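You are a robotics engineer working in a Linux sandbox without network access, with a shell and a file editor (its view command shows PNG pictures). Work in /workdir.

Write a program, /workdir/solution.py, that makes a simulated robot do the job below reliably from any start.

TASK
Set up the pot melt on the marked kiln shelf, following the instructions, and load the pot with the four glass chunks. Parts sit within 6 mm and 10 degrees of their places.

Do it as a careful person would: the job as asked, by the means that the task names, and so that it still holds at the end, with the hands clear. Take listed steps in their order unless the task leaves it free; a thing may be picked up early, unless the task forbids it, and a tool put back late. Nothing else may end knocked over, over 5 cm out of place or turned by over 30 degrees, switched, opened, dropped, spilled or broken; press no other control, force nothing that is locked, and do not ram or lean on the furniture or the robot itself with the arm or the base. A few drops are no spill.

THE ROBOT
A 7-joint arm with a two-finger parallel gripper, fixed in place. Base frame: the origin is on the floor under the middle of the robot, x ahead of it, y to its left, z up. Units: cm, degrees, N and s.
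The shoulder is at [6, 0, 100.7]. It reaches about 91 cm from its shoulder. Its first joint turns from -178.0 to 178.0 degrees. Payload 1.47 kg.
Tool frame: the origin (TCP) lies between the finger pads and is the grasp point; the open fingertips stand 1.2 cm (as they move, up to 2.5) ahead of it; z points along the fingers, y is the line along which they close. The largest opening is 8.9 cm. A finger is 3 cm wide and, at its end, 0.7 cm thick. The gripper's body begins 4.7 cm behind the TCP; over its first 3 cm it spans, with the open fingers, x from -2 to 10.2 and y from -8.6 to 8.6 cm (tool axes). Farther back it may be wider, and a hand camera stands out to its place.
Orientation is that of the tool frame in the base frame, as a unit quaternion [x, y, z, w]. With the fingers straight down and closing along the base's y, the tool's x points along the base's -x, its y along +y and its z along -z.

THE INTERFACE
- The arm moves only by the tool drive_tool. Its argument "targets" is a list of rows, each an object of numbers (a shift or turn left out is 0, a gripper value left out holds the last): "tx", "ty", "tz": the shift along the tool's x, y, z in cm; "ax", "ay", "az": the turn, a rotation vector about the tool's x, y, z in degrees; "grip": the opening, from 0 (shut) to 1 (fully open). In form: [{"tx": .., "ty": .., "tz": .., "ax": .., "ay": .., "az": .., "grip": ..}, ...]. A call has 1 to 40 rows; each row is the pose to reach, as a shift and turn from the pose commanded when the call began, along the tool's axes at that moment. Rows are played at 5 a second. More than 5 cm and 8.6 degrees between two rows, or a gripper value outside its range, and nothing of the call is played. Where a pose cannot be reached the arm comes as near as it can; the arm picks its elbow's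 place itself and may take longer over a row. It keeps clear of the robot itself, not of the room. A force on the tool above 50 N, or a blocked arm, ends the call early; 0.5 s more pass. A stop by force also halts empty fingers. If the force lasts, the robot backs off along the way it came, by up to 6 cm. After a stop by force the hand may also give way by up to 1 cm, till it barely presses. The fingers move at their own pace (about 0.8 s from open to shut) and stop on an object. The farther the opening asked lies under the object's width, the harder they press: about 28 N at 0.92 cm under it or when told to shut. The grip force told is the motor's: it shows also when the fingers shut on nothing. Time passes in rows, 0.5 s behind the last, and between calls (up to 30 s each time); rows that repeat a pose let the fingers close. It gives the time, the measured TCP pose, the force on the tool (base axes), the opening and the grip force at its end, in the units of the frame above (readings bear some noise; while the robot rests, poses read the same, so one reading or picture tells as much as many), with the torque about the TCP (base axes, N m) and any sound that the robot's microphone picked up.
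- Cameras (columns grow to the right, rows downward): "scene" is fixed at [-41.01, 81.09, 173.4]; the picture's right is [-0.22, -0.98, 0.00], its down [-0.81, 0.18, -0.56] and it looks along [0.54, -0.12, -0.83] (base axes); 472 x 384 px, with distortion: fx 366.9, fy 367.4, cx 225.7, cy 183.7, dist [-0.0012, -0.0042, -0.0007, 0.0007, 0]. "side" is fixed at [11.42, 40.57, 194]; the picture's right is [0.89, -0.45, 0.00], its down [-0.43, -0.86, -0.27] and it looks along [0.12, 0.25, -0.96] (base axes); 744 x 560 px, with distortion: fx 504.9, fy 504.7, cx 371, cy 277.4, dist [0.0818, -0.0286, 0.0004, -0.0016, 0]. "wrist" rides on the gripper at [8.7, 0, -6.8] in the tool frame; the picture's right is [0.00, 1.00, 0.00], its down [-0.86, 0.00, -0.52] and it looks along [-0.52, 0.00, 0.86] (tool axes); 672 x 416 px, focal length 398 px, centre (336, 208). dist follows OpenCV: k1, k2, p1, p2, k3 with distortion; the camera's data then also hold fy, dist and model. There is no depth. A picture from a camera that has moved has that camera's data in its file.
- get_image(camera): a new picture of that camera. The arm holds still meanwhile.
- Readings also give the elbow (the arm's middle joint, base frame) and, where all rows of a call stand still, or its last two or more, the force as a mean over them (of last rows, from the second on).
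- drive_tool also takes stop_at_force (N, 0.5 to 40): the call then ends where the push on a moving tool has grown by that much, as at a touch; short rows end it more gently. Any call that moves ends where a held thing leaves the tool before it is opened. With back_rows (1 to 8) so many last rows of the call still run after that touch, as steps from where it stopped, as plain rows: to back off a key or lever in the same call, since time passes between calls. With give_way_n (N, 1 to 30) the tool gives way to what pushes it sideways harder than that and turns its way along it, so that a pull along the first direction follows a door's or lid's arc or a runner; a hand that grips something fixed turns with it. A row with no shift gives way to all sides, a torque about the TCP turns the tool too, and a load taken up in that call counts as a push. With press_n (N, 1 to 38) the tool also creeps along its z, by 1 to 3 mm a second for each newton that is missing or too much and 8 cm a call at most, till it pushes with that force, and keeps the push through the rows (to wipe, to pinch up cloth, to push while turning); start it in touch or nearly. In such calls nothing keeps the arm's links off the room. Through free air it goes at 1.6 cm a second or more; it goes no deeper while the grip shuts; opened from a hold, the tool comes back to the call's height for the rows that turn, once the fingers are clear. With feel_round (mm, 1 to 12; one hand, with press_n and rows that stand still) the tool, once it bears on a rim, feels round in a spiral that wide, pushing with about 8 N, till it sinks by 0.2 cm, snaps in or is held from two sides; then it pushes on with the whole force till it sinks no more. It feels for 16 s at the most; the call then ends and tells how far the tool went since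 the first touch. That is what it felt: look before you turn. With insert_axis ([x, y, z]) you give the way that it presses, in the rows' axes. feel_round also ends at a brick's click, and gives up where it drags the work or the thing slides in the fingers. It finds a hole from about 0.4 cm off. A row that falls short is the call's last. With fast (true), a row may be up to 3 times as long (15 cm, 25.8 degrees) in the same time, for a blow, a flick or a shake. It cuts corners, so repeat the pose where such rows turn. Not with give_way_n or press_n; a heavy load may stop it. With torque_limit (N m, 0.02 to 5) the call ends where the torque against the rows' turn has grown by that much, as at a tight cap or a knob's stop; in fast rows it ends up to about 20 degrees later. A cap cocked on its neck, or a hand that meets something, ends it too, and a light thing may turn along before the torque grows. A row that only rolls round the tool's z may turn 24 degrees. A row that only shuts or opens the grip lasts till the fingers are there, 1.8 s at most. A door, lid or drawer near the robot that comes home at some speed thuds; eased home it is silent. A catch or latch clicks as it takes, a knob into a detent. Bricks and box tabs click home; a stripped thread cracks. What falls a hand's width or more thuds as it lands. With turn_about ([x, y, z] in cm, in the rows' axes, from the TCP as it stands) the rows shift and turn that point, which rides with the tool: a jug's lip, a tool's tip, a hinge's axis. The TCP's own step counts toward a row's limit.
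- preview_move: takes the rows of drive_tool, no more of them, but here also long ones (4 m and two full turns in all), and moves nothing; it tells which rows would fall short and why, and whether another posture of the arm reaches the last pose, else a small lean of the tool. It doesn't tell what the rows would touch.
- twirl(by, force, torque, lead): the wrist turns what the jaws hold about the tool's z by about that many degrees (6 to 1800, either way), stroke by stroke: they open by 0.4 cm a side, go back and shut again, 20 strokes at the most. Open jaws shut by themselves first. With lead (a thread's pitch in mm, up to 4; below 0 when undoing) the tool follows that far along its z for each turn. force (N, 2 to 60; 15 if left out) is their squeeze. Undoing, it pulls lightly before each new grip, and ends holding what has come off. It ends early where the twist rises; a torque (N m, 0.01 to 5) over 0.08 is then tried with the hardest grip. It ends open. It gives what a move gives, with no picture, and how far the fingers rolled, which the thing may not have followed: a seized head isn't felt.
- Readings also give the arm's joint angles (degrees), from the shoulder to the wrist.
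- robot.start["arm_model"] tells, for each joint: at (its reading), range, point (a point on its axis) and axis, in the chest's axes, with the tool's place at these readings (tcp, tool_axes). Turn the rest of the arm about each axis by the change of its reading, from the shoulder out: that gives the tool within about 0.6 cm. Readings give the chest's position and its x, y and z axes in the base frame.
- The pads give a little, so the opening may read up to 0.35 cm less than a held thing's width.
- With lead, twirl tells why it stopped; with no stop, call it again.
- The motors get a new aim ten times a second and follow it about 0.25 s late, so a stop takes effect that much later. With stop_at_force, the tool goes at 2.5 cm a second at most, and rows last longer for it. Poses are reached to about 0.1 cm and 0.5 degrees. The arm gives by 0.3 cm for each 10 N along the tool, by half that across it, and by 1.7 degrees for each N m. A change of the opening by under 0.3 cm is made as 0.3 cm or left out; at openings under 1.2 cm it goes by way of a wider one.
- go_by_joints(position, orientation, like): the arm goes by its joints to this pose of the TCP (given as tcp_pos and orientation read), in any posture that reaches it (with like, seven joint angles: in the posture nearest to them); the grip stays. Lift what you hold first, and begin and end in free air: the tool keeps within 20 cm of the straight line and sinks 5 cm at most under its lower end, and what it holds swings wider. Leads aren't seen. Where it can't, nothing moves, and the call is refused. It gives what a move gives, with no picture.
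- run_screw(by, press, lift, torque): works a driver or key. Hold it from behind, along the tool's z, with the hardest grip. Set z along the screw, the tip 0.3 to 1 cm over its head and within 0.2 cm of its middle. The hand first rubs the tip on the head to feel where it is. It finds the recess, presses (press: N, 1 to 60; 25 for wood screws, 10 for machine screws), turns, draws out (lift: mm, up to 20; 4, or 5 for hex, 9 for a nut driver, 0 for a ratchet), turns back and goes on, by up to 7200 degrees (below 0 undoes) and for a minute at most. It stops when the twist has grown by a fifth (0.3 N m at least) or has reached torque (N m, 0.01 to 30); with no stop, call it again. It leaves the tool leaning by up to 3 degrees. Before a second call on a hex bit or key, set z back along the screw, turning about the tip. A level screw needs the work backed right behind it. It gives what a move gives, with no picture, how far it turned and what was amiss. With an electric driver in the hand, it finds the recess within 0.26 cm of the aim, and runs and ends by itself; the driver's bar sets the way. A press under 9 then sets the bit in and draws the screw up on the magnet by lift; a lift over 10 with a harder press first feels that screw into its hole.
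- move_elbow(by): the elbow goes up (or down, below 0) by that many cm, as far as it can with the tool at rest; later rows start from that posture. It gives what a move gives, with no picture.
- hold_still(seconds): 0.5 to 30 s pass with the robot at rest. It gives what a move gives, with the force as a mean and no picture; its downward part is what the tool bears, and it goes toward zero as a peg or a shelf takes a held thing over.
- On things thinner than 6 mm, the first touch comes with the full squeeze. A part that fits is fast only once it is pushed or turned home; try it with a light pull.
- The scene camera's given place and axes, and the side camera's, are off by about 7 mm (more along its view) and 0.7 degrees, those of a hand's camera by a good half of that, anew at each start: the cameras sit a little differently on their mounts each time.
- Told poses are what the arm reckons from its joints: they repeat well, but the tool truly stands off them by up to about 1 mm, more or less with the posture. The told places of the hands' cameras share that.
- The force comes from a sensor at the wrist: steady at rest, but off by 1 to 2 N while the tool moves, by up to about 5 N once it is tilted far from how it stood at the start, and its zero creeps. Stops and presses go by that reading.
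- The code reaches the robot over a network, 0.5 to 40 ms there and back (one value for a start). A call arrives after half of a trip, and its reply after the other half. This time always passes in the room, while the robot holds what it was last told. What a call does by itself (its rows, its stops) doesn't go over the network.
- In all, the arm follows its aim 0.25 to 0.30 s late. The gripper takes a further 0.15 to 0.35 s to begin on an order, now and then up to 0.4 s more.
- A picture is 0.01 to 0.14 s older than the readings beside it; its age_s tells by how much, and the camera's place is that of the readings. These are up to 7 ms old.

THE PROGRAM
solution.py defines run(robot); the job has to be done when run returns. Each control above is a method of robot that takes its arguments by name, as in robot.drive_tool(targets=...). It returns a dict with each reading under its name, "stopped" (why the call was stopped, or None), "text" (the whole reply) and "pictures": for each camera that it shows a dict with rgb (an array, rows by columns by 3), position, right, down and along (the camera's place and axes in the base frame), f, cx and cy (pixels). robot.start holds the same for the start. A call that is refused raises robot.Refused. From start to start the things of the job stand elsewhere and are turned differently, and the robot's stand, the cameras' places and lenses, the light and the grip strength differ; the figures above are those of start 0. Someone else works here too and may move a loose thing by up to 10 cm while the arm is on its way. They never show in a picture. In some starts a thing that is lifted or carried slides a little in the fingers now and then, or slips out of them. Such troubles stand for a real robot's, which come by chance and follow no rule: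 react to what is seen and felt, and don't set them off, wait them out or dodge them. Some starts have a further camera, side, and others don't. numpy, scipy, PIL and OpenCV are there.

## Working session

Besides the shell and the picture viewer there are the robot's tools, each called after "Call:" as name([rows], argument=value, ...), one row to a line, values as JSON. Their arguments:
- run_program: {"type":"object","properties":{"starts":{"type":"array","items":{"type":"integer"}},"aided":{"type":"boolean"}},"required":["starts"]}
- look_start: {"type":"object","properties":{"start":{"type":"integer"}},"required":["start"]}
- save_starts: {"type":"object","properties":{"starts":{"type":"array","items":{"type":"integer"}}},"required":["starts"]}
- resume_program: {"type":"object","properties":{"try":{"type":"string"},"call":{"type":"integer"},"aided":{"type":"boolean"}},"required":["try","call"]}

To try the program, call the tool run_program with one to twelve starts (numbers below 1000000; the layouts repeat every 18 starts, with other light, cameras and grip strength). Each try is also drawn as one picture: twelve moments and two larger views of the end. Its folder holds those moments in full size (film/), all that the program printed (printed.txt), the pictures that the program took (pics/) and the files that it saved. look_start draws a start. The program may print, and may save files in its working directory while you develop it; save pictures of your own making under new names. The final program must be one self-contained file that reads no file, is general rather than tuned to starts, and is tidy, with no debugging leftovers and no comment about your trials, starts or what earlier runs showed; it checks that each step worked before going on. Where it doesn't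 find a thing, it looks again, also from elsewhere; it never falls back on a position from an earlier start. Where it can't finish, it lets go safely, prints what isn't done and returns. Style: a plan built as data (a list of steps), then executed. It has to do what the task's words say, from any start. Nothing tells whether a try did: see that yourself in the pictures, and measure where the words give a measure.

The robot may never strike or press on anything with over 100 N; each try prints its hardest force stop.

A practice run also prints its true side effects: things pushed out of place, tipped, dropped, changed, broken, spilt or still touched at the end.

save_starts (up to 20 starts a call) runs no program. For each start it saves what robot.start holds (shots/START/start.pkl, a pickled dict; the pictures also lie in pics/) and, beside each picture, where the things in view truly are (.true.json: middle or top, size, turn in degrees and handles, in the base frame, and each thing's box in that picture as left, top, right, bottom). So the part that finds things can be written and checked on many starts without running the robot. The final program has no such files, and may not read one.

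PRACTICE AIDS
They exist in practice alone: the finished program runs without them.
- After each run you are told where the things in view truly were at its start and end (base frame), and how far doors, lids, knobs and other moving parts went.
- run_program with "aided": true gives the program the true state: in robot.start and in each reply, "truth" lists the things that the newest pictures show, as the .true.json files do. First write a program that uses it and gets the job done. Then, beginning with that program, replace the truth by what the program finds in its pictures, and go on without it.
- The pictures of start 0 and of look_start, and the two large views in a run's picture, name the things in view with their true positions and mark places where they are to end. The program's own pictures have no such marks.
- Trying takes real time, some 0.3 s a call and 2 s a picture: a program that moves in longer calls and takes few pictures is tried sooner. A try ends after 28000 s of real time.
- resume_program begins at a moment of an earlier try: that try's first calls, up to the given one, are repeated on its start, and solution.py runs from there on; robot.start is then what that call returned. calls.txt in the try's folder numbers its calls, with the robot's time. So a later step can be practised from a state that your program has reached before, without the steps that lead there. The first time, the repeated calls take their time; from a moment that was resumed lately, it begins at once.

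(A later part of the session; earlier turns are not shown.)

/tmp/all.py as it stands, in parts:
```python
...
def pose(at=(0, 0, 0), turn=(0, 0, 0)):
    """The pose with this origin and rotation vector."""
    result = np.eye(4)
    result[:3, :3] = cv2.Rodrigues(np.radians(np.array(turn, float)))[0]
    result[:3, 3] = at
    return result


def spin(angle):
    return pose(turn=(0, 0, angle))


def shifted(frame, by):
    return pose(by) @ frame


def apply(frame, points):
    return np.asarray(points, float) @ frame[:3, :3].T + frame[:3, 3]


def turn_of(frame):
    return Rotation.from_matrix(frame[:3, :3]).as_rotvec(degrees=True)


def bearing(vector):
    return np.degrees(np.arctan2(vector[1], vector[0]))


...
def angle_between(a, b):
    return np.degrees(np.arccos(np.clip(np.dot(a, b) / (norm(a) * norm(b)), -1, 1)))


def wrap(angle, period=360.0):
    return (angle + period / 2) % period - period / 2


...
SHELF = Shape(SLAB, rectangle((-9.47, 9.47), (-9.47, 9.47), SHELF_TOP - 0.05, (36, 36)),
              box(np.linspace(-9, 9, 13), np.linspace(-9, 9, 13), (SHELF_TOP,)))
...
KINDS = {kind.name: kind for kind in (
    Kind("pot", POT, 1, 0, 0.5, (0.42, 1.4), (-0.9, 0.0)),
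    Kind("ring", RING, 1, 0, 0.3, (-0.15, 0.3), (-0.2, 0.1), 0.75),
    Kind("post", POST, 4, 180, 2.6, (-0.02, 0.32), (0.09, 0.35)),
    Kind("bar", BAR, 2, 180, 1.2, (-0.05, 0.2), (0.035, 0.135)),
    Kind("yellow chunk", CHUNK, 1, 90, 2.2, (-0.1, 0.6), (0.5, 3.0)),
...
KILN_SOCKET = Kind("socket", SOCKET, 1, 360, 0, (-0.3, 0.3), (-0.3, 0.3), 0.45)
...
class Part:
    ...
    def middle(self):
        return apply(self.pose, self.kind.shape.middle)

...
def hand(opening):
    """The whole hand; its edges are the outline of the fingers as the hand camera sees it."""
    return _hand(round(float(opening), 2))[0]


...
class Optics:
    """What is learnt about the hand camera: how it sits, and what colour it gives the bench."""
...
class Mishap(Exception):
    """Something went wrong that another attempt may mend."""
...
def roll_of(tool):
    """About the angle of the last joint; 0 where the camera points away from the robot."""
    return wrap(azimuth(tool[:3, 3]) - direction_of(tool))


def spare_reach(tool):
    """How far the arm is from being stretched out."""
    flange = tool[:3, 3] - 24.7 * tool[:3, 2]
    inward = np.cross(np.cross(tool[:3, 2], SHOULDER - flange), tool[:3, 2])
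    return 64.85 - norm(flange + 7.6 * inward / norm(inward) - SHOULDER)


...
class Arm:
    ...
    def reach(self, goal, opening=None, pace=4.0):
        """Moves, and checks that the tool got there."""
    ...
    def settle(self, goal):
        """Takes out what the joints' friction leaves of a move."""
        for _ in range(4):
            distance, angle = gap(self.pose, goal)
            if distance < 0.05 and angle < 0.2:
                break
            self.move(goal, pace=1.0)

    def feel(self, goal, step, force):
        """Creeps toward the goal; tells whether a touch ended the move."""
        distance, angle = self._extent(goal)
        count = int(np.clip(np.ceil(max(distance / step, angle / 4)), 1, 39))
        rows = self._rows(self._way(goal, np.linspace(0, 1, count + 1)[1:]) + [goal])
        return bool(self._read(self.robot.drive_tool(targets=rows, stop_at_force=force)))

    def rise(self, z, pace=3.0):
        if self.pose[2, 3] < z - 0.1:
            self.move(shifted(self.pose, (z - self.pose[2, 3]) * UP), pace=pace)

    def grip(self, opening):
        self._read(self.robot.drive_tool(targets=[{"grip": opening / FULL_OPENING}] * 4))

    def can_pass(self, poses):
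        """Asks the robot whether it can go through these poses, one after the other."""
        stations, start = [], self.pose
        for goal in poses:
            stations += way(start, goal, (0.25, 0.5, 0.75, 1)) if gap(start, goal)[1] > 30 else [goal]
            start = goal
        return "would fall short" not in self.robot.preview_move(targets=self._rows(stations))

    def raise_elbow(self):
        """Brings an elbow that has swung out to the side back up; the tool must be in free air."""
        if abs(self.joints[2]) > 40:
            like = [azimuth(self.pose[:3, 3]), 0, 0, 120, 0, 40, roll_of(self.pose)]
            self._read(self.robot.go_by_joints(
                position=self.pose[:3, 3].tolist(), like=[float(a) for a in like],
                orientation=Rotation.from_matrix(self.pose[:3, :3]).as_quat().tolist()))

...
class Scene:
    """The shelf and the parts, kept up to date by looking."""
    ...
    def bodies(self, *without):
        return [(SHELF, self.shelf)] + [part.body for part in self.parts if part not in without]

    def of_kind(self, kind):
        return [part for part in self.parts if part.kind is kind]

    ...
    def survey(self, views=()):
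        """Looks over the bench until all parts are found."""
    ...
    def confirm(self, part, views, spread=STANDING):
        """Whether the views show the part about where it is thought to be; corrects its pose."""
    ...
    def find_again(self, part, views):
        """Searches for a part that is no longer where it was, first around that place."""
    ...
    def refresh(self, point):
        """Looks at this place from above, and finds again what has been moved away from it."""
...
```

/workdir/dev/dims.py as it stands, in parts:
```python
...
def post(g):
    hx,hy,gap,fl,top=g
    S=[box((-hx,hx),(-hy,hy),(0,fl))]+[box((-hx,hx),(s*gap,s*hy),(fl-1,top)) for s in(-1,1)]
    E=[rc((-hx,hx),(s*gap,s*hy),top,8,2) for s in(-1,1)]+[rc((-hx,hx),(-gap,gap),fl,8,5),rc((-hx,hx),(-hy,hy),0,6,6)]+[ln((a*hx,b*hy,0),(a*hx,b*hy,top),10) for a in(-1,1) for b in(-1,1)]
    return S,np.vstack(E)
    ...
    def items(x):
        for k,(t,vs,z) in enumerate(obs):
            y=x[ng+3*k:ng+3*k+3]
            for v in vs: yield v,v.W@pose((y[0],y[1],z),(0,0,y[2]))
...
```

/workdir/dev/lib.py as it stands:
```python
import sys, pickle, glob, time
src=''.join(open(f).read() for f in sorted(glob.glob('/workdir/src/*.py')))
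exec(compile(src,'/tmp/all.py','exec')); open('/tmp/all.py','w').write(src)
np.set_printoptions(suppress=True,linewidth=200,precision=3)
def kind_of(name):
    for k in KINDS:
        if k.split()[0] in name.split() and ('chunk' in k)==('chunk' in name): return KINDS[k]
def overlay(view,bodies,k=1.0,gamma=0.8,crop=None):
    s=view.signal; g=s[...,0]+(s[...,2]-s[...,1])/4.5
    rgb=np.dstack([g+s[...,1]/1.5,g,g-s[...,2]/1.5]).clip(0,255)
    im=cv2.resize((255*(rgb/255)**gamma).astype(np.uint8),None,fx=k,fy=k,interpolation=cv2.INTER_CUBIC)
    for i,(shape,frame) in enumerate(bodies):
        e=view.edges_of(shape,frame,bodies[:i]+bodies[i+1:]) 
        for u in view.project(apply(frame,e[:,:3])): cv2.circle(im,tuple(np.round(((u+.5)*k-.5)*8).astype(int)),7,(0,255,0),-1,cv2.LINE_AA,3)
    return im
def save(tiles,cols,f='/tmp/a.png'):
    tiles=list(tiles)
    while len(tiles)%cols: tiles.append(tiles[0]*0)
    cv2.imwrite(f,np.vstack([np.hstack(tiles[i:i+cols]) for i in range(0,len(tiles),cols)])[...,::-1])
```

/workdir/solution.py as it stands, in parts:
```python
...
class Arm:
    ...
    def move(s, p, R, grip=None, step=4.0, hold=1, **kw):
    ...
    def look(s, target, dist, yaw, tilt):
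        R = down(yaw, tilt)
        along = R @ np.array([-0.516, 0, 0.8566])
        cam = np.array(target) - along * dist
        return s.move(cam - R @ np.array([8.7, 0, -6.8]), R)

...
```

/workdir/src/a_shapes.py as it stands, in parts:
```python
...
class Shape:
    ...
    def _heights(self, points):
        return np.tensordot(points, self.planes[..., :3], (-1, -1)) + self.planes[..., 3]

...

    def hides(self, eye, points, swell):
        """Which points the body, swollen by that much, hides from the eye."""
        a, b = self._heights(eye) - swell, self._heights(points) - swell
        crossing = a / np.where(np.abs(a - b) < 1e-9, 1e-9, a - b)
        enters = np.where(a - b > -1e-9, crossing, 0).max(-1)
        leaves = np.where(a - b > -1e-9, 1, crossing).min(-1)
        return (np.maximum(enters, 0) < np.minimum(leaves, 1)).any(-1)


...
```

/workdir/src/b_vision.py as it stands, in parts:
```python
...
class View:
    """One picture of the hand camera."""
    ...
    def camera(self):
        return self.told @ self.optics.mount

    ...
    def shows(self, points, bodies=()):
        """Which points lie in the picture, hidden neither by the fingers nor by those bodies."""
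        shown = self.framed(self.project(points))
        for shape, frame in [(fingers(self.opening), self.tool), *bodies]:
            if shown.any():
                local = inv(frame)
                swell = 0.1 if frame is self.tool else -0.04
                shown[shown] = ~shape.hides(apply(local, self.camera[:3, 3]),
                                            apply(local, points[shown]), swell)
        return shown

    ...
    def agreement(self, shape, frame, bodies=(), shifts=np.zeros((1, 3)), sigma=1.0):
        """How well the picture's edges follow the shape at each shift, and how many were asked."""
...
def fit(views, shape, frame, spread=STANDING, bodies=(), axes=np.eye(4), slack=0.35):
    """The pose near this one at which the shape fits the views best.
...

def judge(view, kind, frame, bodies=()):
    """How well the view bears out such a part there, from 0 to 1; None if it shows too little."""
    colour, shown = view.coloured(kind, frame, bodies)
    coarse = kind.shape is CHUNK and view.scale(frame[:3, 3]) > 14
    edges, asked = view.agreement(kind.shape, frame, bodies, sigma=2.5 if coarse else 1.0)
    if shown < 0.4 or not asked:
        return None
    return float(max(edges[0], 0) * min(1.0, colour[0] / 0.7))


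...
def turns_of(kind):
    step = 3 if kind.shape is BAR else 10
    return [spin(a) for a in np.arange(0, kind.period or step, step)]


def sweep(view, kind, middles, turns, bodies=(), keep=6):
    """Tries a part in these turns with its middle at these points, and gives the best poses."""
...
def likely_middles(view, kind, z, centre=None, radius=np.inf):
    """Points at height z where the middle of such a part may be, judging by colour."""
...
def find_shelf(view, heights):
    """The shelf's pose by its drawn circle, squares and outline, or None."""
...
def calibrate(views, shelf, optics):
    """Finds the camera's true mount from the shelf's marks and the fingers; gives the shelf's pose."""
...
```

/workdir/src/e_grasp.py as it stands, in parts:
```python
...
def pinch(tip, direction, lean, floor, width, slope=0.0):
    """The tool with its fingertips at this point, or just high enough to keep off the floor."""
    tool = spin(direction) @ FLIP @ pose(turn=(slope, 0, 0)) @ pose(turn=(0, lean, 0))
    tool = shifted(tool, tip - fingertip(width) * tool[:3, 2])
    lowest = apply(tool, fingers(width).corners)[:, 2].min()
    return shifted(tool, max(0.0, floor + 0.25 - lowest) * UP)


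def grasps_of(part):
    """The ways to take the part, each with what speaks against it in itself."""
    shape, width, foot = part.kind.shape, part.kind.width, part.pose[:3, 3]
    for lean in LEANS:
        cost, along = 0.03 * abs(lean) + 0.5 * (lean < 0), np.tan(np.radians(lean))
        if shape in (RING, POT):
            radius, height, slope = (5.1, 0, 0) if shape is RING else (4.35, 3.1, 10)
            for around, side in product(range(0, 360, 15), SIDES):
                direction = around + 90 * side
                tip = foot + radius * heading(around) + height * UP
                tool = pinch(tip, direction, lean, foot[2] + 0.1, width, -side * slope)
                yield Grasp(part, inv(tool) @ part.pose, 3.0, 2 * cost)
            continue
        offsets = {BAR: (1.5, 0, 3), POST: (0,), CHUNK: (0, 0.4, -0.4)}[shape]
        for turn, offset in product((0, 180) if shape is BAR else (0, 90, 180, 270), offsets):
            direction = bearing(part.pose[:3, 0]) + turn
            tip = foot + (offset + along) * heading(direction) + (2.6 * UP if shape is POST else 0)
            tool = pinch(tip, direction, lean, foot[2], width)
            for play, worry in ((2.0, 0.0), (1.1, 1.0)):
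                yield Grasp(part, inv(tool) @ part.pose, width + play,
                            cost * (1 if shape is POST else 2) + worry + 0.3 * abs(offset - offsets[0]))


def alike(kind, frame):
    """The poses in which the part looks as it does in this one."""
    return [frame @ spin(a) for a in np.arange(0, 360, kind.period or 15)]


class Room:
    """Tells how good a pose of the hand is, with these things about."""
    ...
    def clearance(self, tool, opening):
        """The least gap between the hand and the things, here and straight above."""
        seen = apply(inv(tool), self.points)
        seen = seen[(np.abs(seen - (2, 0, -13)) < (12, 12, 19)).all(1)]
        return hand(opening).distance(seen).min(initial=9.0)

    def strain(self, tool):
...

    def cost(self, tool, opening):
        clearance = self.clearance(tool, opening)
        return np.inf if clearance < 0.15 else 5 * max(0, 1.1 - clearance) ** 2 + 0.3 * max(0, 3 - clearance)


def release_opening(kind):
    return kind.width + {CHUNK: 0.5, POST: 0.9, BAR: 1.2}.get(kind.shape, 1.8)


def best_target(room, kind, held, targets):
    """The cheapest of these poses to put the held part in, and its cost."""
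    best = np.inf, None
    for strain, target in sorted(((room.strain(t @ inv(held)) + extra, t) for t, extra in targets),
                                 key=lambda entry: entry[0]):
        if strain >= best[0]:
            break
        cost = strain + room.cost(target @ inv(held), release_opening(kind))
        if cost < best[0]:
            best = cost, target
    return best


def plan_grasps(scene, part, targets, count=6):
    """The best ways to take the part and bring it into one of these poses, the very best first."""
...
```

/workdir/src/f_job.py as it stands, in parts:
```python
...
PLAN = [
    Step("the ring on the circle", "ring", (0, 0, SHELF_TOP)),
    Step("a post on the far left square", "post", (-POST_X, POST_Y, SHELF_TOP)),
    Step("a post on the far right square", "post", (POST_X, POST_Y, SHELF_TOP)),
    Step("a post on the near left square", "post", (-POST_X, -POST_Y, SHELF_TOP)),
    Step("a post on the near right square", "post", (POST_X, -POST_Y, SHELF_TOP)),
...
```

```bash
cd /workdir && python3 - <<'EOF'
s=open('src/e_grasp.py').read()
s=s.replace('''            tool = pinch(tip, direction, lean, foot[2], width)
            for play, worry in ((2.0, 0.0), (1.1, 1.0)):
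                yield''','''            for play, higher, worry in ((2.0, 0, 0.0), (1.1, 0, 1.0), (0.8, 0.22, 2.5)):
                tool = pinch(tip, direction, lean, foot[2] + higher, width)
                yield''')
s=s.replace('''        seen = apply(inv(tool), self.points)
        seen = seen[(np.abs(seen - (2, 0, -13)) < (12, 12, 19)).all(1)]
        return hand(opening).distance(seen).min(initial=9.0)
''','''        lowest = apply(tool, hand(opening).corners)[:, 2].min()
        seen = apply(inv(tool), self.points[self.points[:, 2] > lowest - 0.22])
        seen = seen[(np.abs(seen - (2, 0, -13)) < (12, 12, 19)).all(1)]
        return hand(opening).distance(seen).min(initial=9.0)
''')
s=s.replace("5 * max(0, 1.1 - clearance) ** 2 + 0.3 * max(0, 3 - clearance)","5 * max(0, 1.0 - clearance) ** 2 + 0.15 * max(0, 3 - clearance)")
s=s.replace('''    def cost(self, tool, opening):''','''    def fits(self, shape, frame):
        """Whether a part can be lowered into this pose past the things that stand higher than its foot."""
        lowest = apply(frame, shape.corners)[:, 2].min()
        seen = apply(inv(frame), self.points[self.points[:, 2] > lowest + 0.3])
        return shape.distance(seen[norm(seen - shape.middle, axis=1) < shape.radius + 1]).min(initial=9.0) > 0.12

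    def cost(self, tool, opening):''')
s=s.replace('''        if strain >= best[0]:
            break
''','''        if strain >= best[0]:
            break
        if kind.shape is CHUNK and not room.fits(CHUNK, target):
            continue
''')
open('src/e_grasp.py','w').write(s)
EOF
cat >> src/f_job.py <<'EOF'

ATTEMPTS = 6


def nearest_alike(kind, frame, to):
    if not kind.period:
        return shifted(spin(bearing(to[:3, 0])), frame[:3, 3])
    return min(alike(kind, frame), key=lambda f: gap(f, to)[1])


class Job:
    def __init__(self, robot):
        self.arm = Arm(robot)
        self.scene = Scene(self.arm)
        self.grasp = None  # set while the jaws are shut on a part

    # Where things belong

    def placed(self, name):
        return [part for part in self.scene.of_kind(KINDS[name]) if part.step]

    def supports(self, step):
        """The parts that this step's part will rest on."""
        if step.kind == "bar":
            return [post for post in self.placed("post") if post.step.place[1] == step.place[1]]
        return self.placed("bar") if step.kind == "pot" else self.placed("pot") if "chunk" in step.kind else []

    def place_of(self, step):
        """The step's place, moved to suit the parts that it rests on."""
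        frame = self.scene.shelf @ pose(step.place)
        if step.kind == "bar":
            left, right = (post.pose[:3, 3] for post in sorted(self.supports(step), key=lambda p: p.step.place))
            return pose((left + right) / 2 * (1, 1, 0) + frame[2, 3] * UP, (0, 0, bearing(right - left)))
        if "chunk" in step.kind:
            return shifted(frame, (self.supports(step)[0].pose - self.scene.shelf)[:3, 3] * (1, 1, 0))
        return frame

    def targets(self, step, thorough=False):
        """The poses in which the step's part may be let go, each with what speaks against it."""
        kind, place = KINDS[step.kind], self.place_of(step)
        if kind.shape is not CHUNK:
            return [(frame, 0.0) for frame in alike(kind, place)]
        inward = (self.supports(step)[0].pose - place)[:3, 3] * (1, 1, 0)
        axis = np.cross(UP, inward) / norm(inward)
        heights = np.arange(0.3, 4.6, 0.3) if thorough else (1.0, 1.8, 2.8, 4.0)
        return [(pose(place[:3, 3] + share * inward + height * UP, tilt * axis) @ spin(bearing(frame[:3, 0])),
                 1.5 * height + 0.03 * tilt + 8 * share)
                for frame, height, tilt, share in product(alike(kind, place), heights, (0, 8),
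                                                          (0, 0.15, 0.5) if thorough else (0,))]

    # Moving about

    def travel(self, goal, opening=None):
        """Goes up, across over everything, and down to the goal."""
        arm, scene = self.arm, self.scene
        load = [self.grasp.part] if self.grasp else []
        points = np.vstack([hand(max(arm.opening, opening or 0)).corners]
                           + [apply(self.grasp.held, part.kind.shape.cloud) for part in load])
        sockets, skyline = scene.of_kind(KILN_SOCKET), scene.skyline(*load)
        for z in np.arange(scene.level + 5, scene.level + 30):
            ends = [shifted(p, max(0, z - p[2, 3]) * UP) for p in (arm.pose, goal)]
            swept = np.vstack([apply(p, points) for p in way(*ends, np.linspace(0, 1, 20))])
            if swept[:, 2].min() > skyline + 1.5 and all(
                    SOCKET.distance(apply(inv(s.pose), swept)).min() > 2 for s in sockets):
                break
        arm.rise(ends[0][2, 3])
        arm.reach(ends[1], opening)
        if ends[1][2, 3] > goal[2, 3] + 0.1:
            arm.reach(goal, pace=2.5)

    # Taking a part

    def choose(self, step):
        """Looks at a part for this step, and gives the best way to take it that the arm can follow."""
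        scene, kind = self.scene, KINDS[step.kind]

        def options():
            found = [grasp for part in scene.of_kind(kind) if part.step is None
                     for grasp in plan_grasps(scene, part, self.targets(step))]
            if not found:
                raise Mishap(f"there is no way to take a {kind.name}")
            return sorted(found, key=lambda grasp: grasp.cost)

        if len(scene.of_kind(kind)) < kind.count:
            scene.survey()
        scene.refresh(options()[0].part.middle)
        self.arm.raise_elbow()
        for grasp in options():
            stations = [shifted(p, up * UP) for p in (grasp.tool, grasp.target @ inv(grasp.held)) for up in (9, 0, 9)]
            if self.arm.can_pass(stations):
                return grasp
        raise Mishap(f"the {kind.name} is out of reach")

    def aim_at(self, grasp):
        """Measures the part again from here; it must be about where the grasp was planned for."""
        part, before, view = grasp.part, grasp.part.pose, self.arm.look()
        if self.scene.confirm(part, [view]) is False:
            self.arm.rise(self.scene.skyline() + 8)
            self.scene.find_again(part, [view])
            raise Mishap(f"the {part.kind.name} is not where it was")
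        distance, angle = gap(before, part.pose)
        if distance > 0.8 or angle > 10:
            raise Mishap(f"the {part.kind.name} has shifted")

    def take(self, grasp):
        arm, part = self.arm, grasp.part
        above = part.kind.shape.size[2] * 0.4 + 4.5
        self.travel(shifted(grasp.tool, above * UP), grasp.opening)
        self.aim_at(grasp)
        arm.reach(shifted(grasp.tool, (above - 1.5) * UP))
        if arm.feel(grasp.tool, 0.4, 6):
            raise Mishap(f"the fingers touched something on the way down to the {part.kind.name}")
        self.aim_at(grasp)
        if gap(arm.pose, grasp.tool)[0] > 0.12 or gap(arm.pose, grasp.tool)[1] > 1.0:
            arm.feel(grasp.tool, 0.2, 6)
        arm.grip(0)
        if abs(arm.opening - part.kind.width + 0.15) > 0.55:
            raise Mishap(f"the jaws did not shut on the {part.kind.name}")
        grasp.held[2, 3] -= apply(inv(grasp.tool), arm.pose[:3, 3])[2]
        self.grasp = grasp
        arm.move(shifted(arm.pose, 3 * UP), pace=1.0)
        self.measure_held()

    def measure_held(self):
        """Finds how the part now sits in the fingers, and gives the picture."""
        view, grasp = self.arm.look(), self.grasp
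        kind, others = grasp.part.kind, self.scene.bodies(grasp.part)
        spread = (0.7, 0.15, 0.7, 3, 10, 0.01) if not kind.period else (0.7, 0.05, 0.7, 0.5, 10, 0.5)
        last = view.tool @ grasp.held
        slides = box(np.arange(-1.5, 1.6, 0.25), (0,), np.arange(-0.5, 2.1, 0.25)) @ view.tool[:3, :3].T
        pads = view.tool @ pose((0, 0, 1.5))
        guesses = []
        for tilt in range(-28, 29, 4):
            frame = pads @ pose(turn=(0, tilt, 0)) @ inv(pads) @ last
            scores = view.agreement(kind.shape, frame, others, slides, 3.5)[0]
            guesses.append((scores.max(), shifted(frame, slides[np.argmax(scores)])))
        starts = [last] + [frame for _, frame in sorted(guesses, key=lambda g: -g[0])[:2]]
        frames = [fit([view], kind.shape, frame, spread, others, view.tool) for frame in starts]
        scores = [judge(view, kind, frame, others, 0.15) or 0.0 for frame in frames]
        best = int(np.argmax(np.array(scores) + (0.06, 0, 0)))
        if scores[best] < 0.3:
            raise Mishap(f"the {kind.name} is not in the fingers")
        grasp.held, grasp.part.pose, grasp.part.score = inv(view.tool) @ frames[best], frames[best], scores[best]
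        return view

    # Putting it down

    def put(self, step):
        arm, scene, grasp = self.arm, self.scene, self.grasp
        part, kind = grasp.part, grasp.part.kind

        def goal(above=0.0):
            return shifted(grasp.target @ inv(grasp.held), above * UP)

        def aim(thorough=False):
            if kind.shape is CHUNK:
                targets = [t for t in self.targets(step, True) if not thorough or gap(t[0], grasp.target)[1] < 45]
                grasp.target = best_target(Room(scene, part), kind, grasp.held, targets)[1]
                if grasp.target is None:
                    raise Mishap("there is no room in the pot")
            else:
                grasp.target = nearest_alike(kind, self.place_of(step), grasp.target)

        aim()
        self.travel(goal({CHUNK: 5.0, RING: 4.0, POST: 4.0}.get(kind.shape, 3.0)))
        view = self.measure_held()
        for support in self.supports(step):
            scene.confirm(support, [view])
        aim(True)
        if kind.shape is CHUNK:
            arm.reach(goal(4.0))
            arm.feel(goal(), 0.4, 4)
        else:
            clear = 1.3 if kind.shape is BAR else 0.8
            arm.reach(goal(clear), pace=1.0)
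            self.measure_held()
            arm.settle(goal(clear))
            arm.feel(shifted(arm.pose, -(clear + 0.5) * UP), 0.15, 3)
            if arm.pose[2, 3] > goal(0.3)[2, 3]:
                raise Mishap(f"the {kind.name} met something above its place")
        part.pose = arm.pose @ grasp.held
        self.release()
        self.check(part, step)

    def release(self):
        kind, self.grasp = self.grasp.part.kind, None
        self.arm.grip(release_opening(kind))
        self.arm.move(shifted(self.arm.pose, 7 * UP), pace=1.5)

    def check(self, part, step):
        """Measures the part in its place."""
        kind, place = part.kind, self.place_of(step)
        self.arm.grip(6.5)
        view = self.arm.look()
        part.pose = nearest_alike(kind, place, part.pose)
        if kind.shape is CHUNK:
            middles = likely_middles(view, kind, part.middle[2], self.supports(step)[0].middle, 3)
            frames = sweep(view, kind, middles, turns_of(kind), self.scene.bodies(part), 1)
            part.pose = frames[0] if frames else part.pose
        if not self.scene.confirm(part, [view]):
            raise Mishap(f"the {kind.name} is not seen in its place")
        distance, angle = gap(part.pose, nearest_alike(kind, self.scene.shelf @ pose(step.place), part.pose))
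        if kind.shape is not CHUNK and (distance > 0.35 or angle > 4):
            raise Mishap(f"the {kind.name} sits {distance:.1f} cm and {angle:.0f} degrees off")
        part.step = step

    # The whole

    def carry_out(self, step):
        self.take(self.choose(step))
        self.put(step)


def run(robot):
    job = Job(robot)
    job.scene.find_shelf()
    job.scene.survey(job.scene.calibrate())
    for step in PLAN:
        for _ in range(3):
            try:
                job.carry_out(step)
                break
            except Mishap as mishap:
                print(f"{step.words}: {mishap}")
                if job.grasp:
                    return
                job.arm.rise(job.scene.skyline() + 8)
        else:
            return
EOF
python3 - <<'EOF'
s=open('/workdir/src/b_vision.py').read()
s=s.replace("def judge(view, kind, frame, bodies=()):","def judge(view, kind, frame, bodies=(), least=0.4):").replace("if shown < 0.4 or not asked:","if shown < least or not asked:")
open('/workdir/src/b_vision.py','w').write(s)
EOF
cat > dev/hooks.py <<'EOF'


# ---- development hooks ----
import pickle as _pk, time as _tm
_LOG, _T = [], {'truth': [], 'now': 0, 'n': 0}
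def _p(*a):
    line = '[%.0f] ' % _T['now'] + ' '.join(str(x) for x in a)
    open('trace.txt', 'a').write(line + '\n')
def _f(m): return '(%.2f %.2f %.2f y%.1f t%.1f)' % (*m[:3, 3], bearing(m[:3, 0]), angle_between(m[:3, 2], UP))
def _err(part):
    key = part.kind.name.split()[0]
    T = [t for t in _T['truth'] if key in t['name'].split() and ('chunk' in t['name']) == ('chunk' in part.kind.name) and 'centre' in t]
    if not T: return '?'
    t = min(T, key=lambda t: norm(part.middle - t['centre']))
    return 'err %s a%.0f tilt%s' % (np.round(part.middle - t['centre'], 2), wrap(bearing(part.pose[:3, 0]) - t['yaw'], part.kind.period or 1e-3), t.get('tilt'))
_read0 = Arm._read
def _read(self, reply):
    _T['now'] = reply['time_s']; r = _read0(self, reply); _T['n'] += 1
    if r: _p('   stopped:', r, reply['ft_force'])
    if 'sound' in reply['text'] or 'thud' in reply['text']: _p('   SOUND', {k: v for k, v in reply.items() if 'sound' in k or 'heard' in k})
    return r
Arm._read = _read
def _look(self):
    r = self.robot.get_image(camera="wrist"); pic = r["pictures"]["wrist"]; _T['truth'] = r.get('truth', [])
    v = View(pic, self.opening, self.optics); v.no = len(_LOG)
    sc = _T['job'].scene
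    _LOG.append(dict(pic={k: x for k, x in pic.items() if k != 'rgb'}, png=cv2.imencode('.png', np.asarray(pic['rgb']))[1], opening=self.opening, truth=_T['truth'], t=_T['now'], mount=self.optics.mount, colour=self.optics.bench_colour,
                     shelf=sc.shelf, parts=[(p.kind.name, p.pose.copy(), p.step and p.step.words) for p in sc.parts], joints=self.joints))
    return v
Arm.look = _look
def _wrap(cls, name, after):
    f0 = getattr(cls, name)
    def f(self, *a, **k):
        try: r = f0(self, *a, **k)
        except Mishap as e:
            _p('  !!', name, e); raise
        after(self, r, *a); return r
    setattr(cls, name, f)
_init0 = Job.__init__
def _init(self, robot): _T['job'] = self; _init0(self, robot)
Job.__init__ = _init
_wrap(Scene, 'calibrate', lambda s, r: _p('shelf', _f(s.shelf), np.round(s.arm.optics.mount[:3, 3], 2), np.round(turn_of(s.arm.optics.mount), 2), 'pics', len(_LOG)))
_wrap(Scene, 'survey', lambda s, r, *a: _p('survey pics', len(_LOG), '; '.join('%s %.2f/%d %s' % (p.kind.name, p.score, p.sightings, _err(p) if p.kind is not KILN_SOCKET else _f(p.pose)) for p in s.parts)))
_wrap(Scene, 'find_again', lambda s, r, p, v: _p('  find_again', p.kind.name, _f(p.pose), '->', _f(s.parts[-1].pose), s.parts[-1].kind.name, 'pic', len(_LOG) - 1))
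_wrap(Job, 'choose', lambda s, g, st: _p(st.words, 'cost %.1f open %.1f tilt %.0f roll %.0f/%.0f spare %.1f/%.1f' % (g.cost, g.opening, angle_between(g.tool[:3, 2], -UP), roll_of(g.tool), roll_of(g.target @ inv(g.held)), spare_reach(g.tool), spare_reach(g.target @ inv(g.held)))))
_wrap(Job, 'aim_at', lambda s, r, g: _p('  aim pic', len(_LOG) - 1, _f(g.part.pose), _err(g.part), 'q', np.round(s.arm.joints).astype(int)))
_wrap(Job, 'measure_held', lambda s, r: _p('  held pic', len(_LOG) - 1, 'sc %.2f' % s.grasp.part.score, np.round(s.grasp.held[:3, 3], 2), _f(s.grasp.part.pose), _err(s.grasp.part), 'open', s.arm.opening))
_rel0 = Job.release
def _rel(self):
    g = self.grasp; _p('  release', np.round((self.arm.pose @ g.held - g.target)[:3, 3], 2), 'a %.1f' % gap(self.arm.pose @ g.held, g.target)[1], 'z %.2f' % (g.part.pose[2, 3] - self.scene.level), 'q', np.round(self.arm.joints).astype(int)); _rel0(self)
Job.release = _rel
_wrap(Job, 'check', lambda s, r, p, st: _p('  check pic', len(_LOG) - 1, _f(inv(s.scene.shelf) @ p.pose), _err(p)))
_run0 = run
def run(robot):
    t0 = _tm.process_time()
    try: _run0(robot)
    finally:
        _pk.dump(_LOG, open('log.pkl', 'wb')); print('time', _T['now'], 'calls', _T['n'], 'pics', len(_LOG), 'cpu %.0f' % (_tm.process_time() - t0))
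EOF
cat > dev/build.sh <<'EOF'
#!/bin/sh
cd /workdir; cat src/*.py > solution.py; [ "$1" = final ] || cat dev/hooks.py >> solution.py; python3 -c "import ast;ast.parse(open('solution.py').read())"; wc -l solution.py
EOF
chmod +x dev/build.sh; dev/build.sh; cd dev; python3 t_plan.py 0 8 9 14 3 | cut -c1-420
```

```text
1349 solution.py
0 1s ring c0.1 l0 r3/-4 s16/6 | post c0.5 l0 r57/2 s16/4 | post c0.7 l8 r14/-10 s6/6 | post c1.1 l8 r43/3 s3/13 | post c3.6 l24 r20/-11 s4/18 | bar c2.7 l-0 r-25/-92 s6/4 | bar c5.2 l32 r-9/87 s20/9 | pot c0.6 l10 r-53/6 s3/6
8 1s ring c0.2 l-0 r-43/4 s9/12 | post c0.2 l0 r2/10 s9/8 | post c0.3 l0 r16/-3 s16/9 | post c0.5 l-0 r46/11 s13/14 | post c1.4 l8 r-23/87 s4/15 | bar c2.0 l0 r-19/-85 s6/9 | bar c7.6 l-0 r-10/91 s5/15 | pot c0.9 l13 r11/1 s3/15
9 1s ring c0.0 l0 r4/4 s21/14 | post c0.4 l-0 r-11/8 s7/10 | post c0.6 l-0 r44/-6 s17/10 | post c0.5 l-0 r14/8 s15/15 | post c0.9 l8 r1/-6 s5/19 | bar c1.3 l8 r-14/-88 s18/10 | bar NONE | pot c0.2 l10 r-51/6 s7/13
14 1s ring c0.0 l0 r-4/-1 s16/3 | post c1.4 l8 r5/15 s5/3 | post c0.8 l8 r40/3 s14/5 | post c3.0 l24 r-32/-75 s4/7 | post c2.8 l16 r14/4 s3/14 | bar c7.9 l24 r-17/-80 s8/1 | bar c0.7 l-0 r-17/-79 s5/6 | pot c1.5 l26 r1/-0 s3/14
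3 1s ring c0.1 l0 r-20/3 s13/4 | post c0.3 l8 r5/5 s12/4 | post c0.9 l8 r57/-7 s3/4 | post c2.6 l8 r10/5 s3/10 | post c2.7 l32 r-53/-98 s2/3 | bar c6.0 l0 r-21/89 s9/1 | bar c3.8 l-0 r-6/86 s3/7 | pot c1.5 l26 r-0/5 s5/15
```

Call:
run_program(starts=[1], aided=true)

```text
start 1: the program ran to its end; ended at 172 s after 90 calls; force stops 0; side effects: melt post is still touched; picture: runs/007_start1/film.png
truly, at the start (base frame, cm): marked kiln shelf middle [55.7, 33.5, 69.2], turned -41.0 degrees; steel ring middle [32.2, 37.0, 69.6], turned 26.0 degrees; notched kiln post middle [32.1, 55.7, 71.0], turned -11.0 degrees; notched kiln post middle [38.6, 48.1, 71.0], turned -22.0 degrees; notched kiln post middle [27.8, 47.1, 71.0], turned -64.0 degrees; notched kiln post middle [23.1, 43.2, 71.0], turned -50.0 degrees; ceramic bar middle [47.7, 18.2, 69.1], turned -63.0 degrees; ceramic bar middle [67.6, 26.5, 69.1], turned 39.0 degrees; clay melt pot middle [78.0, 14.0, 71.3], turned -77.0 degrees; blue glass chunk middle [72.2, 4.9, 69.5], turned -31.0 degrees; white glass chunk middle [64.6, 0.3, 69.4], turned -12.0 degrees; green glass chunk middle [65.7, 15.9, 69.5], turned -15.0 degrees; yellow glass chunk middle [60.3, 11.7, 69.5], turned -133.0 degrees; program dial middle [7.0, 73.9, 87.8], turned to 0.0 degrees (shut 0.0, open 240.0)
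truly, at the end (base frame, cm): marked kiln shelf middle [55.7, 33.5, 69.2], turned -41.0 degrees; steel ring middle [55.8, 33.4, 71.0], turned 15.0 degrees; notched kiln post middle [32.1, 55.7, 71.0], turned -11.0 degrees; notched kiln post middle [52.1, 40.3, 72.4], turned -40.0 degrees; notched kiln post middle [56.2, 34.0, 80.1], turned -45.0 degrees; notched kiln post middle [23.1, 43.2, 71.0], turned -50.0 degrees; ceramic bar middle [47.7, 18.2, 69.1], turned -63.0 degrees; ceramic bar middle [67.6, 26.5, 69.1], turned 39.0 degrees; clay melt pot middle [78.0, 14.0, 71.3], turned -77.0 degrees; blue glass chunk middle [72.2, 4.9, 69.5], turned -31.0 degrees; white glass chunk middle [64.6, 0.3, 69.4], turned -12.0 degrees; green glass chunk middle [65.7, 15.9, 69.5], turned -15.0 degrees; yellow glass chunk middle [60.3, 11.7, 69.5], turned -133.0 degrees; glass kiln plug middle [53.0, 52.7, 79.5], turned -45.0 degrees; leaflet middle [83.2, 49.8, 81.8], turned -43.0 degrees; glass kiln cord middle [36.9, 62.1, 69.7]
truly, parts that move: program dial turns from 0 (shut) to 240 (open) degrees: 0 at the start, 0 to 0 on the way, 0 at the end; kiln power switch turns from 0 (shut) to 24 (open) degrees: 0 at the start, 0 to 0 on the way, 0 at the end
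a post on the far right square: the arm fell short of a pose
time 171.8 calls 59 pics 29 cpu 43
```

```bash
cd /workdir && cat runs/007_start1/trace.txt; ls runs/007_start1 | head -20; tail -8 runs/007_start1/calls.txt | cut -c1-300; wc -l src/*
```

```text
[29] shelf (55.66 33.41 68.51 y-41.1 t0.0) [-0.4  -0.32 -0.33] [0.09 0.37 0.27] pics 5
[50] survey pics 11 pot 0.90/4 err [-0.03 -0.02  0.01] a0 tilt0; ring 0.88/2 err [ 0.   -0.06  0.01] a0 tilt0; post 0.78/2 err [ 0.09 -0.05 -0.05] a-0 tilt0; post 0.77/2 err [-0.03 -0.04 -0.05] a-1 tilt0; post 0.76/3 err [ 0.01 -0.08 -0.05] a-1 tilt0; post 0.73/4 err [ 0.03 -0.07 -0.05] a-1 tilt0; bar 0.88/7 err [ 0.05 -0.1   0.01] a0 tilt0; bar 0.86/3 err [-0.02 -0.07  0.01] a0 tilt0; yellow chunk 0.78/5 err [ 0.05 -0.07 -0.01] a-0 tilt0; green chunk 0.75/4 err [-0.06 -0.07 -0.01] a-1 tilt0; blue chunk 0.80/3 err [-0.01 -0.03 -0.01] a0 tilt0; white chunk 0.60/3 err [-0.01  0.11  0.09] a-3 tilt0; socket 0.65/4 (52.93 52.57 68.51 y-44.8 t0.0)
[82] the ring on the circle cost 0.0 open 3.0 tilt 0 roll 3/-5 spare 27.4/12.3
[86]   aim pic 12 (32.12 36.97 68.51 y0.0 t0.0) err [-0.08 -0.03  0.01] a0 tilt0 q [ 49  16  -1 134   1  29   3]
[89]   aim pic 13 (32.15 36.94 68.51 y0.0 t0.0) err [-0.05 -0.06  0.01] a-0 tilt0 q [ 52  25  -3 133   2  22   2]
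[93]   held pic 14 sc 0.78 [-0.03 -5.02  2.81] (32.16 36.83 71.50 y0.2 t0.6) err [-0.04 -0.07 -0.  ] a-0 tilt1 open 0.47
[98]   held pic 15 sc 0.84 [-0.03 -5.02  2.83] (55.66 33.33 73.90 y-11.0 t0.3) err [-0.04 -0.07  0.  ] a0 tilt0 open 0.47
[101]   held pic 16 sc 0.81 [-0.03 -5.02  2.83] (55.69 33.38 70.71 y-11.0 t0.1) err [-0.01 -0.02  0.01] a-0 tilt0 open 0.47
[103]    stopped: stopped in row 9: the force on the tool changed by as much as was asked; the commanded pose now lies on the row's line, as far along as the tool got [0.0, -0.2, -0.3]
[103]   release [ 0.07  0.03 -0.  ] a 0.1 z 1.40 q [ 35  44  -7  95   8  41 -10]
[109]   check pic 17 (0.12 0.05 1.40 y30.0 t0.0) err [-0.02 -0.04  0.01] a-0 tilt0
[114] a post on the far left square cost 0.5 open 4.6 tilt 0 roll 78/82 spare 14.3/11.2
[119]   aim pic 19 (38.67 48.06 68.51 y-21.7 t0.0) err [ 0.07 -0.04 -0.05] a0 tilt0 q [ 59  33  -4 100   2  47  77]
[124]   aim pic 20 (38.59 48.11 68.51 y-22.0 t0.0) err [-0.01  0.01 -0.05] a-0 tilt0 q [ 58  40  -3 100   3  40  76]
[128]   held pic 21 sc 0.72 [ 0.06 -0.01  5.14] (38.61 48.03 71.52 y-21.9 t0.5) err [-0.01 -0.07 -0.04] a0 tilt0 open 2.6
[133]   held pic 22 sc 0.72 [ 0.05 -0.01  5.13] (52.10 40.31 73.99 y-41.2 t0.1) err [ 0.    0.01 -0.07] a-0 tilt0 open 2.6
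[135]   held pic 23 sc 0.67 [ 0.07 -0.03  5.13] (52.09 40.34 70.65 y-41.3 t0.5) err [-0.03  0.04 -0.11] a-0 tilt0 open 2.6
[142]    stopped: stopped in row 8: the force on the tool changed by as much as was asked; the commanded pose now lies on the row's line, as far along as the tool got [0.4, 0.0, -0.2]
[142]   release [ 0.04  0.05 -0.03] a 0.4 z 1.37 q [47 44 -7 90  8 47 77]
[148]   check pic 24 (-7.14 2.82 1.40 y1.4 t0.0) err [ 0.03 -0.07 -0.05] a0 tilt0
[155] a post on the far right square cost 0.4 open 4.6 tilt 0 roll 39/-21 spare 20.5/7.6
[158]   aim pic 26 (27.79 47.08 68.51 y115.6 t0.0) err [-0.01 -0.02 -0.05] a-0 tilt0 q [ 58  23   8 117  -5  41  43]
[163]   aim pic 27 (27.79 47.07 68.51 y115.7 t0.0) err [-0.01 -0.03 -0.05] a-0 tilt0 q [ 58  31   7 117  -6  32  44]
[166]   held pic 28 sc 0.82 [0.91 0.02 4.73] (28.60 47.40 71.83 y115.8 t29.5) err [-0.38 -0.22 -0.05] a-0 tilt0 open 2.6
calls.txt
film
film.png
log.pkl
pics
printed.txt
solution.py
trace.txt
83 162.7 s drive_tool
84 162.7 s get_image
85 164.6 s drive_tool
86 166.3 s drive_tool
87 166.3 s get_image
88 168.0 s drive_tool
89 171.1 s drive_tool
90 171.8 s drive_tool
  264 src/a_shapes.py
  322 src/b_vision.py
  162 src/c_arm.py
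  149 src/d_scene.py
  133 src/e_grasp.py
  261 src/f_job.py
 1291 total
```

```bash
cd /workdir/dev && cat >> lib.py <<'EOF'
def load(run):
    if not run.startswith('/'): run=sorted(glob.glob(f'/workdir/runs/*{run}'))[-1]
    return pickle.load(open(run+'/log.pkl','rb'))
def view_of(L,i,mount=None):
    e=L[i]; op=Optics(); op.mount=L[-1]['mount'] if mount is None else mount; op.bench_colour=L[-1]['colour']
    return View(dict(e['pic'],rgb=cv2.imdecode(e['png'],-1)),e['opening'],op)
def bodies_of(e):
    K=dict(KINDS,socket=KILN_SOCKET)
    return ([(SHELF,e['shelf'])] if e['shelf'] is not None else [])+[(K[n].shape,p) for n,p,s in e['parts']]
EOF
cat > show.py <<'EOF'
from lib import *
# show.py run cols scale idx... ; overlay uses the belief at the NEXT picture when idx has a +
L=load(sys.argv[1]); tiles=[]
for a in sys.argv[4:]:
    i=int(a.rstrip('+n')); e=L[min(i+1,len(L)-1)] if a.endswith('+') else L[i]
    im=overlay(view_of(L,i),[] if a.endswith('n') else bodies_of(e),float(sys.argv[3])); cv2.putText(im,'%s t=%.0f'%(a,L[i]['t']),(5,18),0,.6,(255,255,0),2); tiles.append(im)
save(tiles,int(sys.argv[2]))
EOF
python3 show.py 007_start1 2 1.2 27 28n 21n 23 24 17
```

```text
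(no output)
```

View /tmp/a.png

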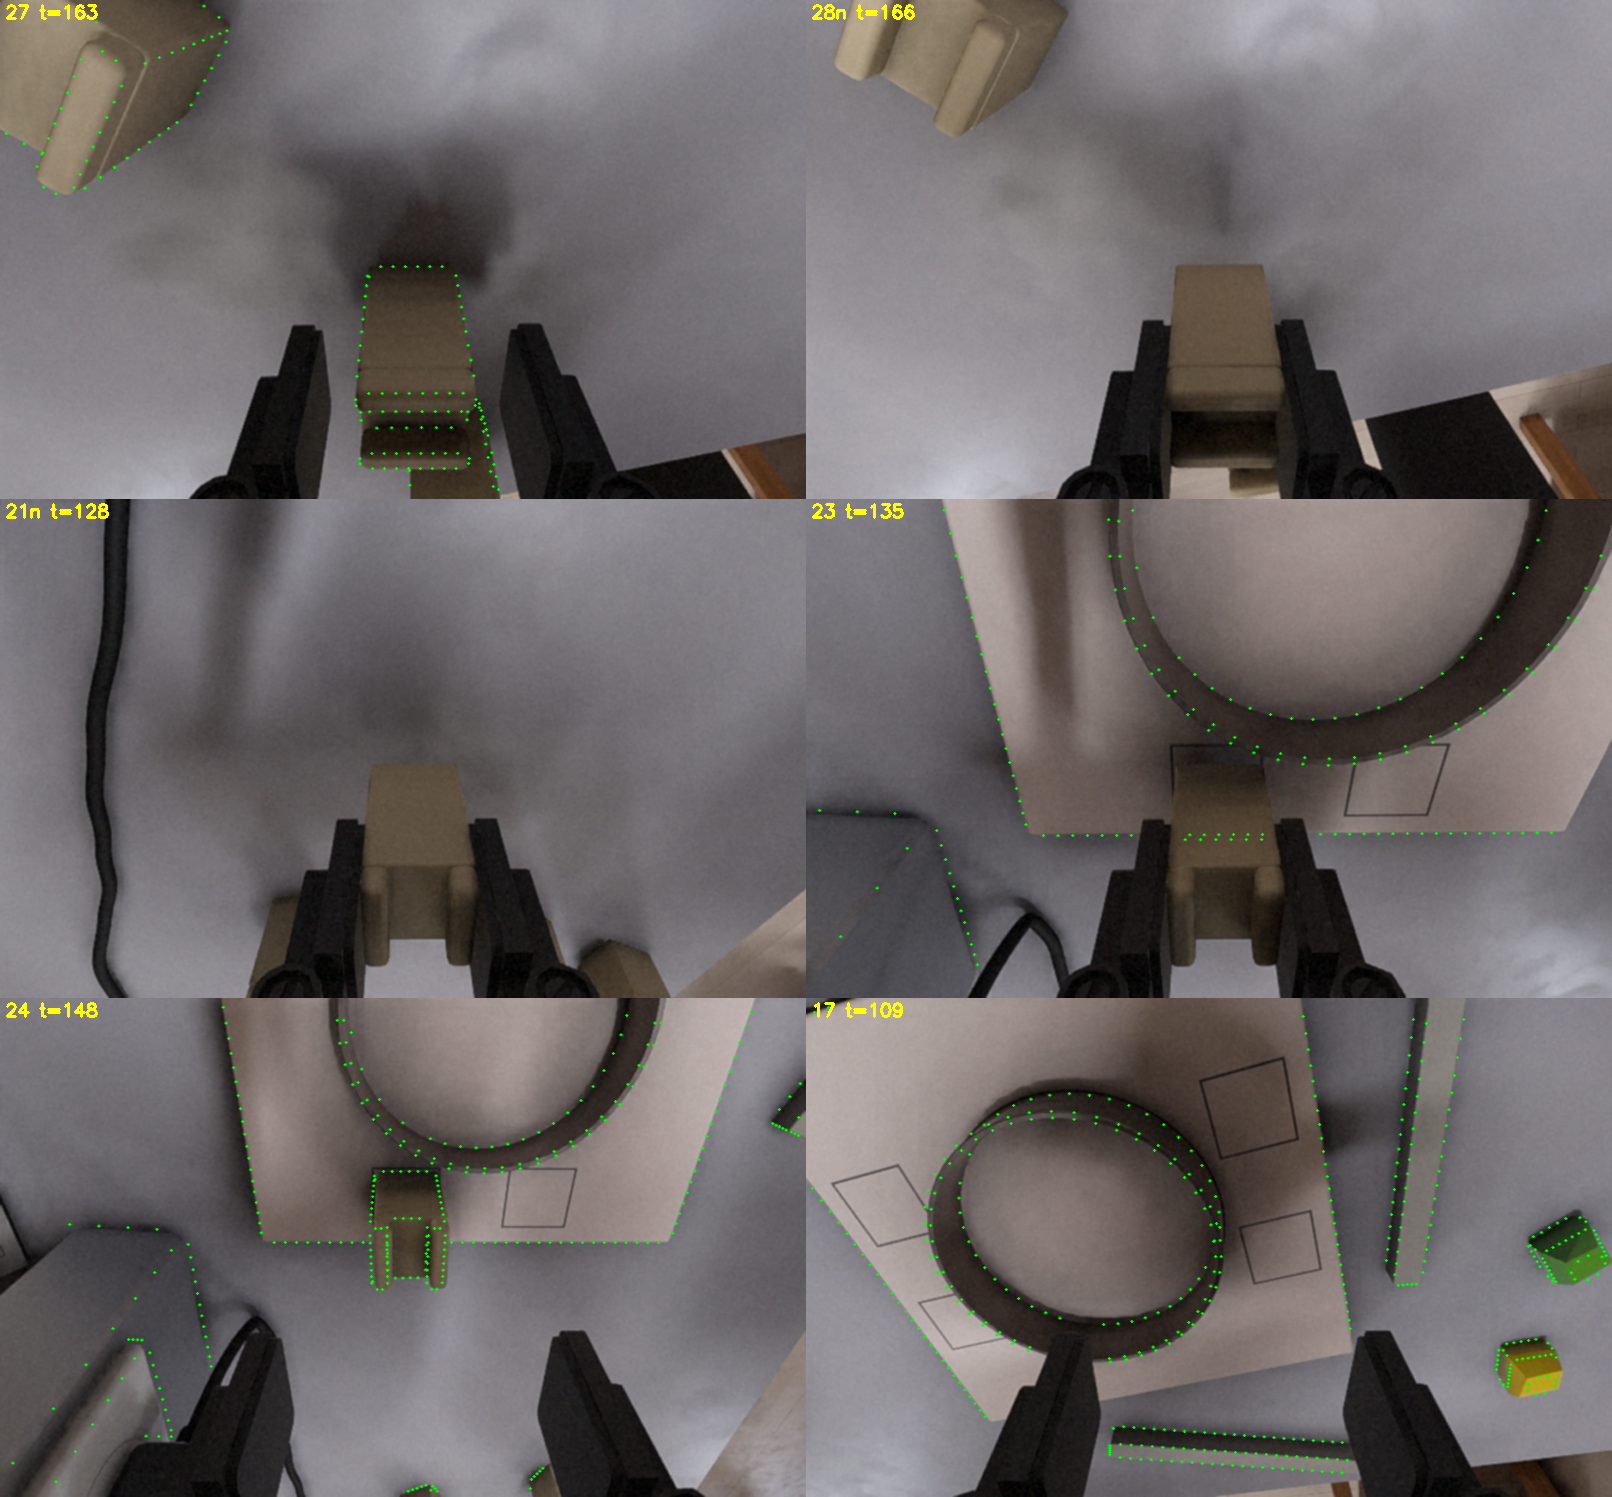

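```bash
cd /workdir && python3 - <<'EOF'
s=open('src/f_job.py').read()
s=s.replace("best = int(np.argmax(np.array(scores) + (0.06, 0, 0)))","best = int(np.argmax([score - 0.012 * gap(last, f)[1] - 0.1 * gap(last, f)[0] for score, f in zip(scores, frames)]))")
open('src/f_job.py','w').write(s)
s=open('src/b_vision.py').read()
s=s.replace("swell = 0.1 if frame is self.tool else -0.04","swell = -0.04")
s=s.replace('''                swell = -0.04
                shown[shown] = ~shape.hides(apply(local, self.camera[:3, 3]),
                                            apply(local, points[shown]), swell)''','''                shown[shown] = ~shape.hides(apply(local, self.camera[:3, 3]), apply(local, points[shown]))''')
open('src/b_vision.py','w').write(s)
s=open('src/a_shapes.py').read()
s=s.replace('''    def hides(self, eye, points, swell):
        """Which points the body, swollen by that much, hides from the eye."""
        a, b = self._heights(eye) - swell, self._heights(points) - swell''','''    def hides(self, eye, points):
        """Which points the body hides from the eye; those on its surface that face the eye are seen."""
        a, b = self._heights(eye) + 0.04, self._heights(points) + 0.04''')
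open('src/a_shapes.py','w').write(s)
s=open('dev/hooks.py').read()
s=s.replace("_p('   stopped:', r, reply['ft_force'])","_p('   stopped:', r[:90] if 'as much as was asked' not in r else 'touch', reply['ft_force'])")
open('dev/hooks.py','w').write(s)
EOF
dev/build.sh
```

```text
1347 solution.py
```

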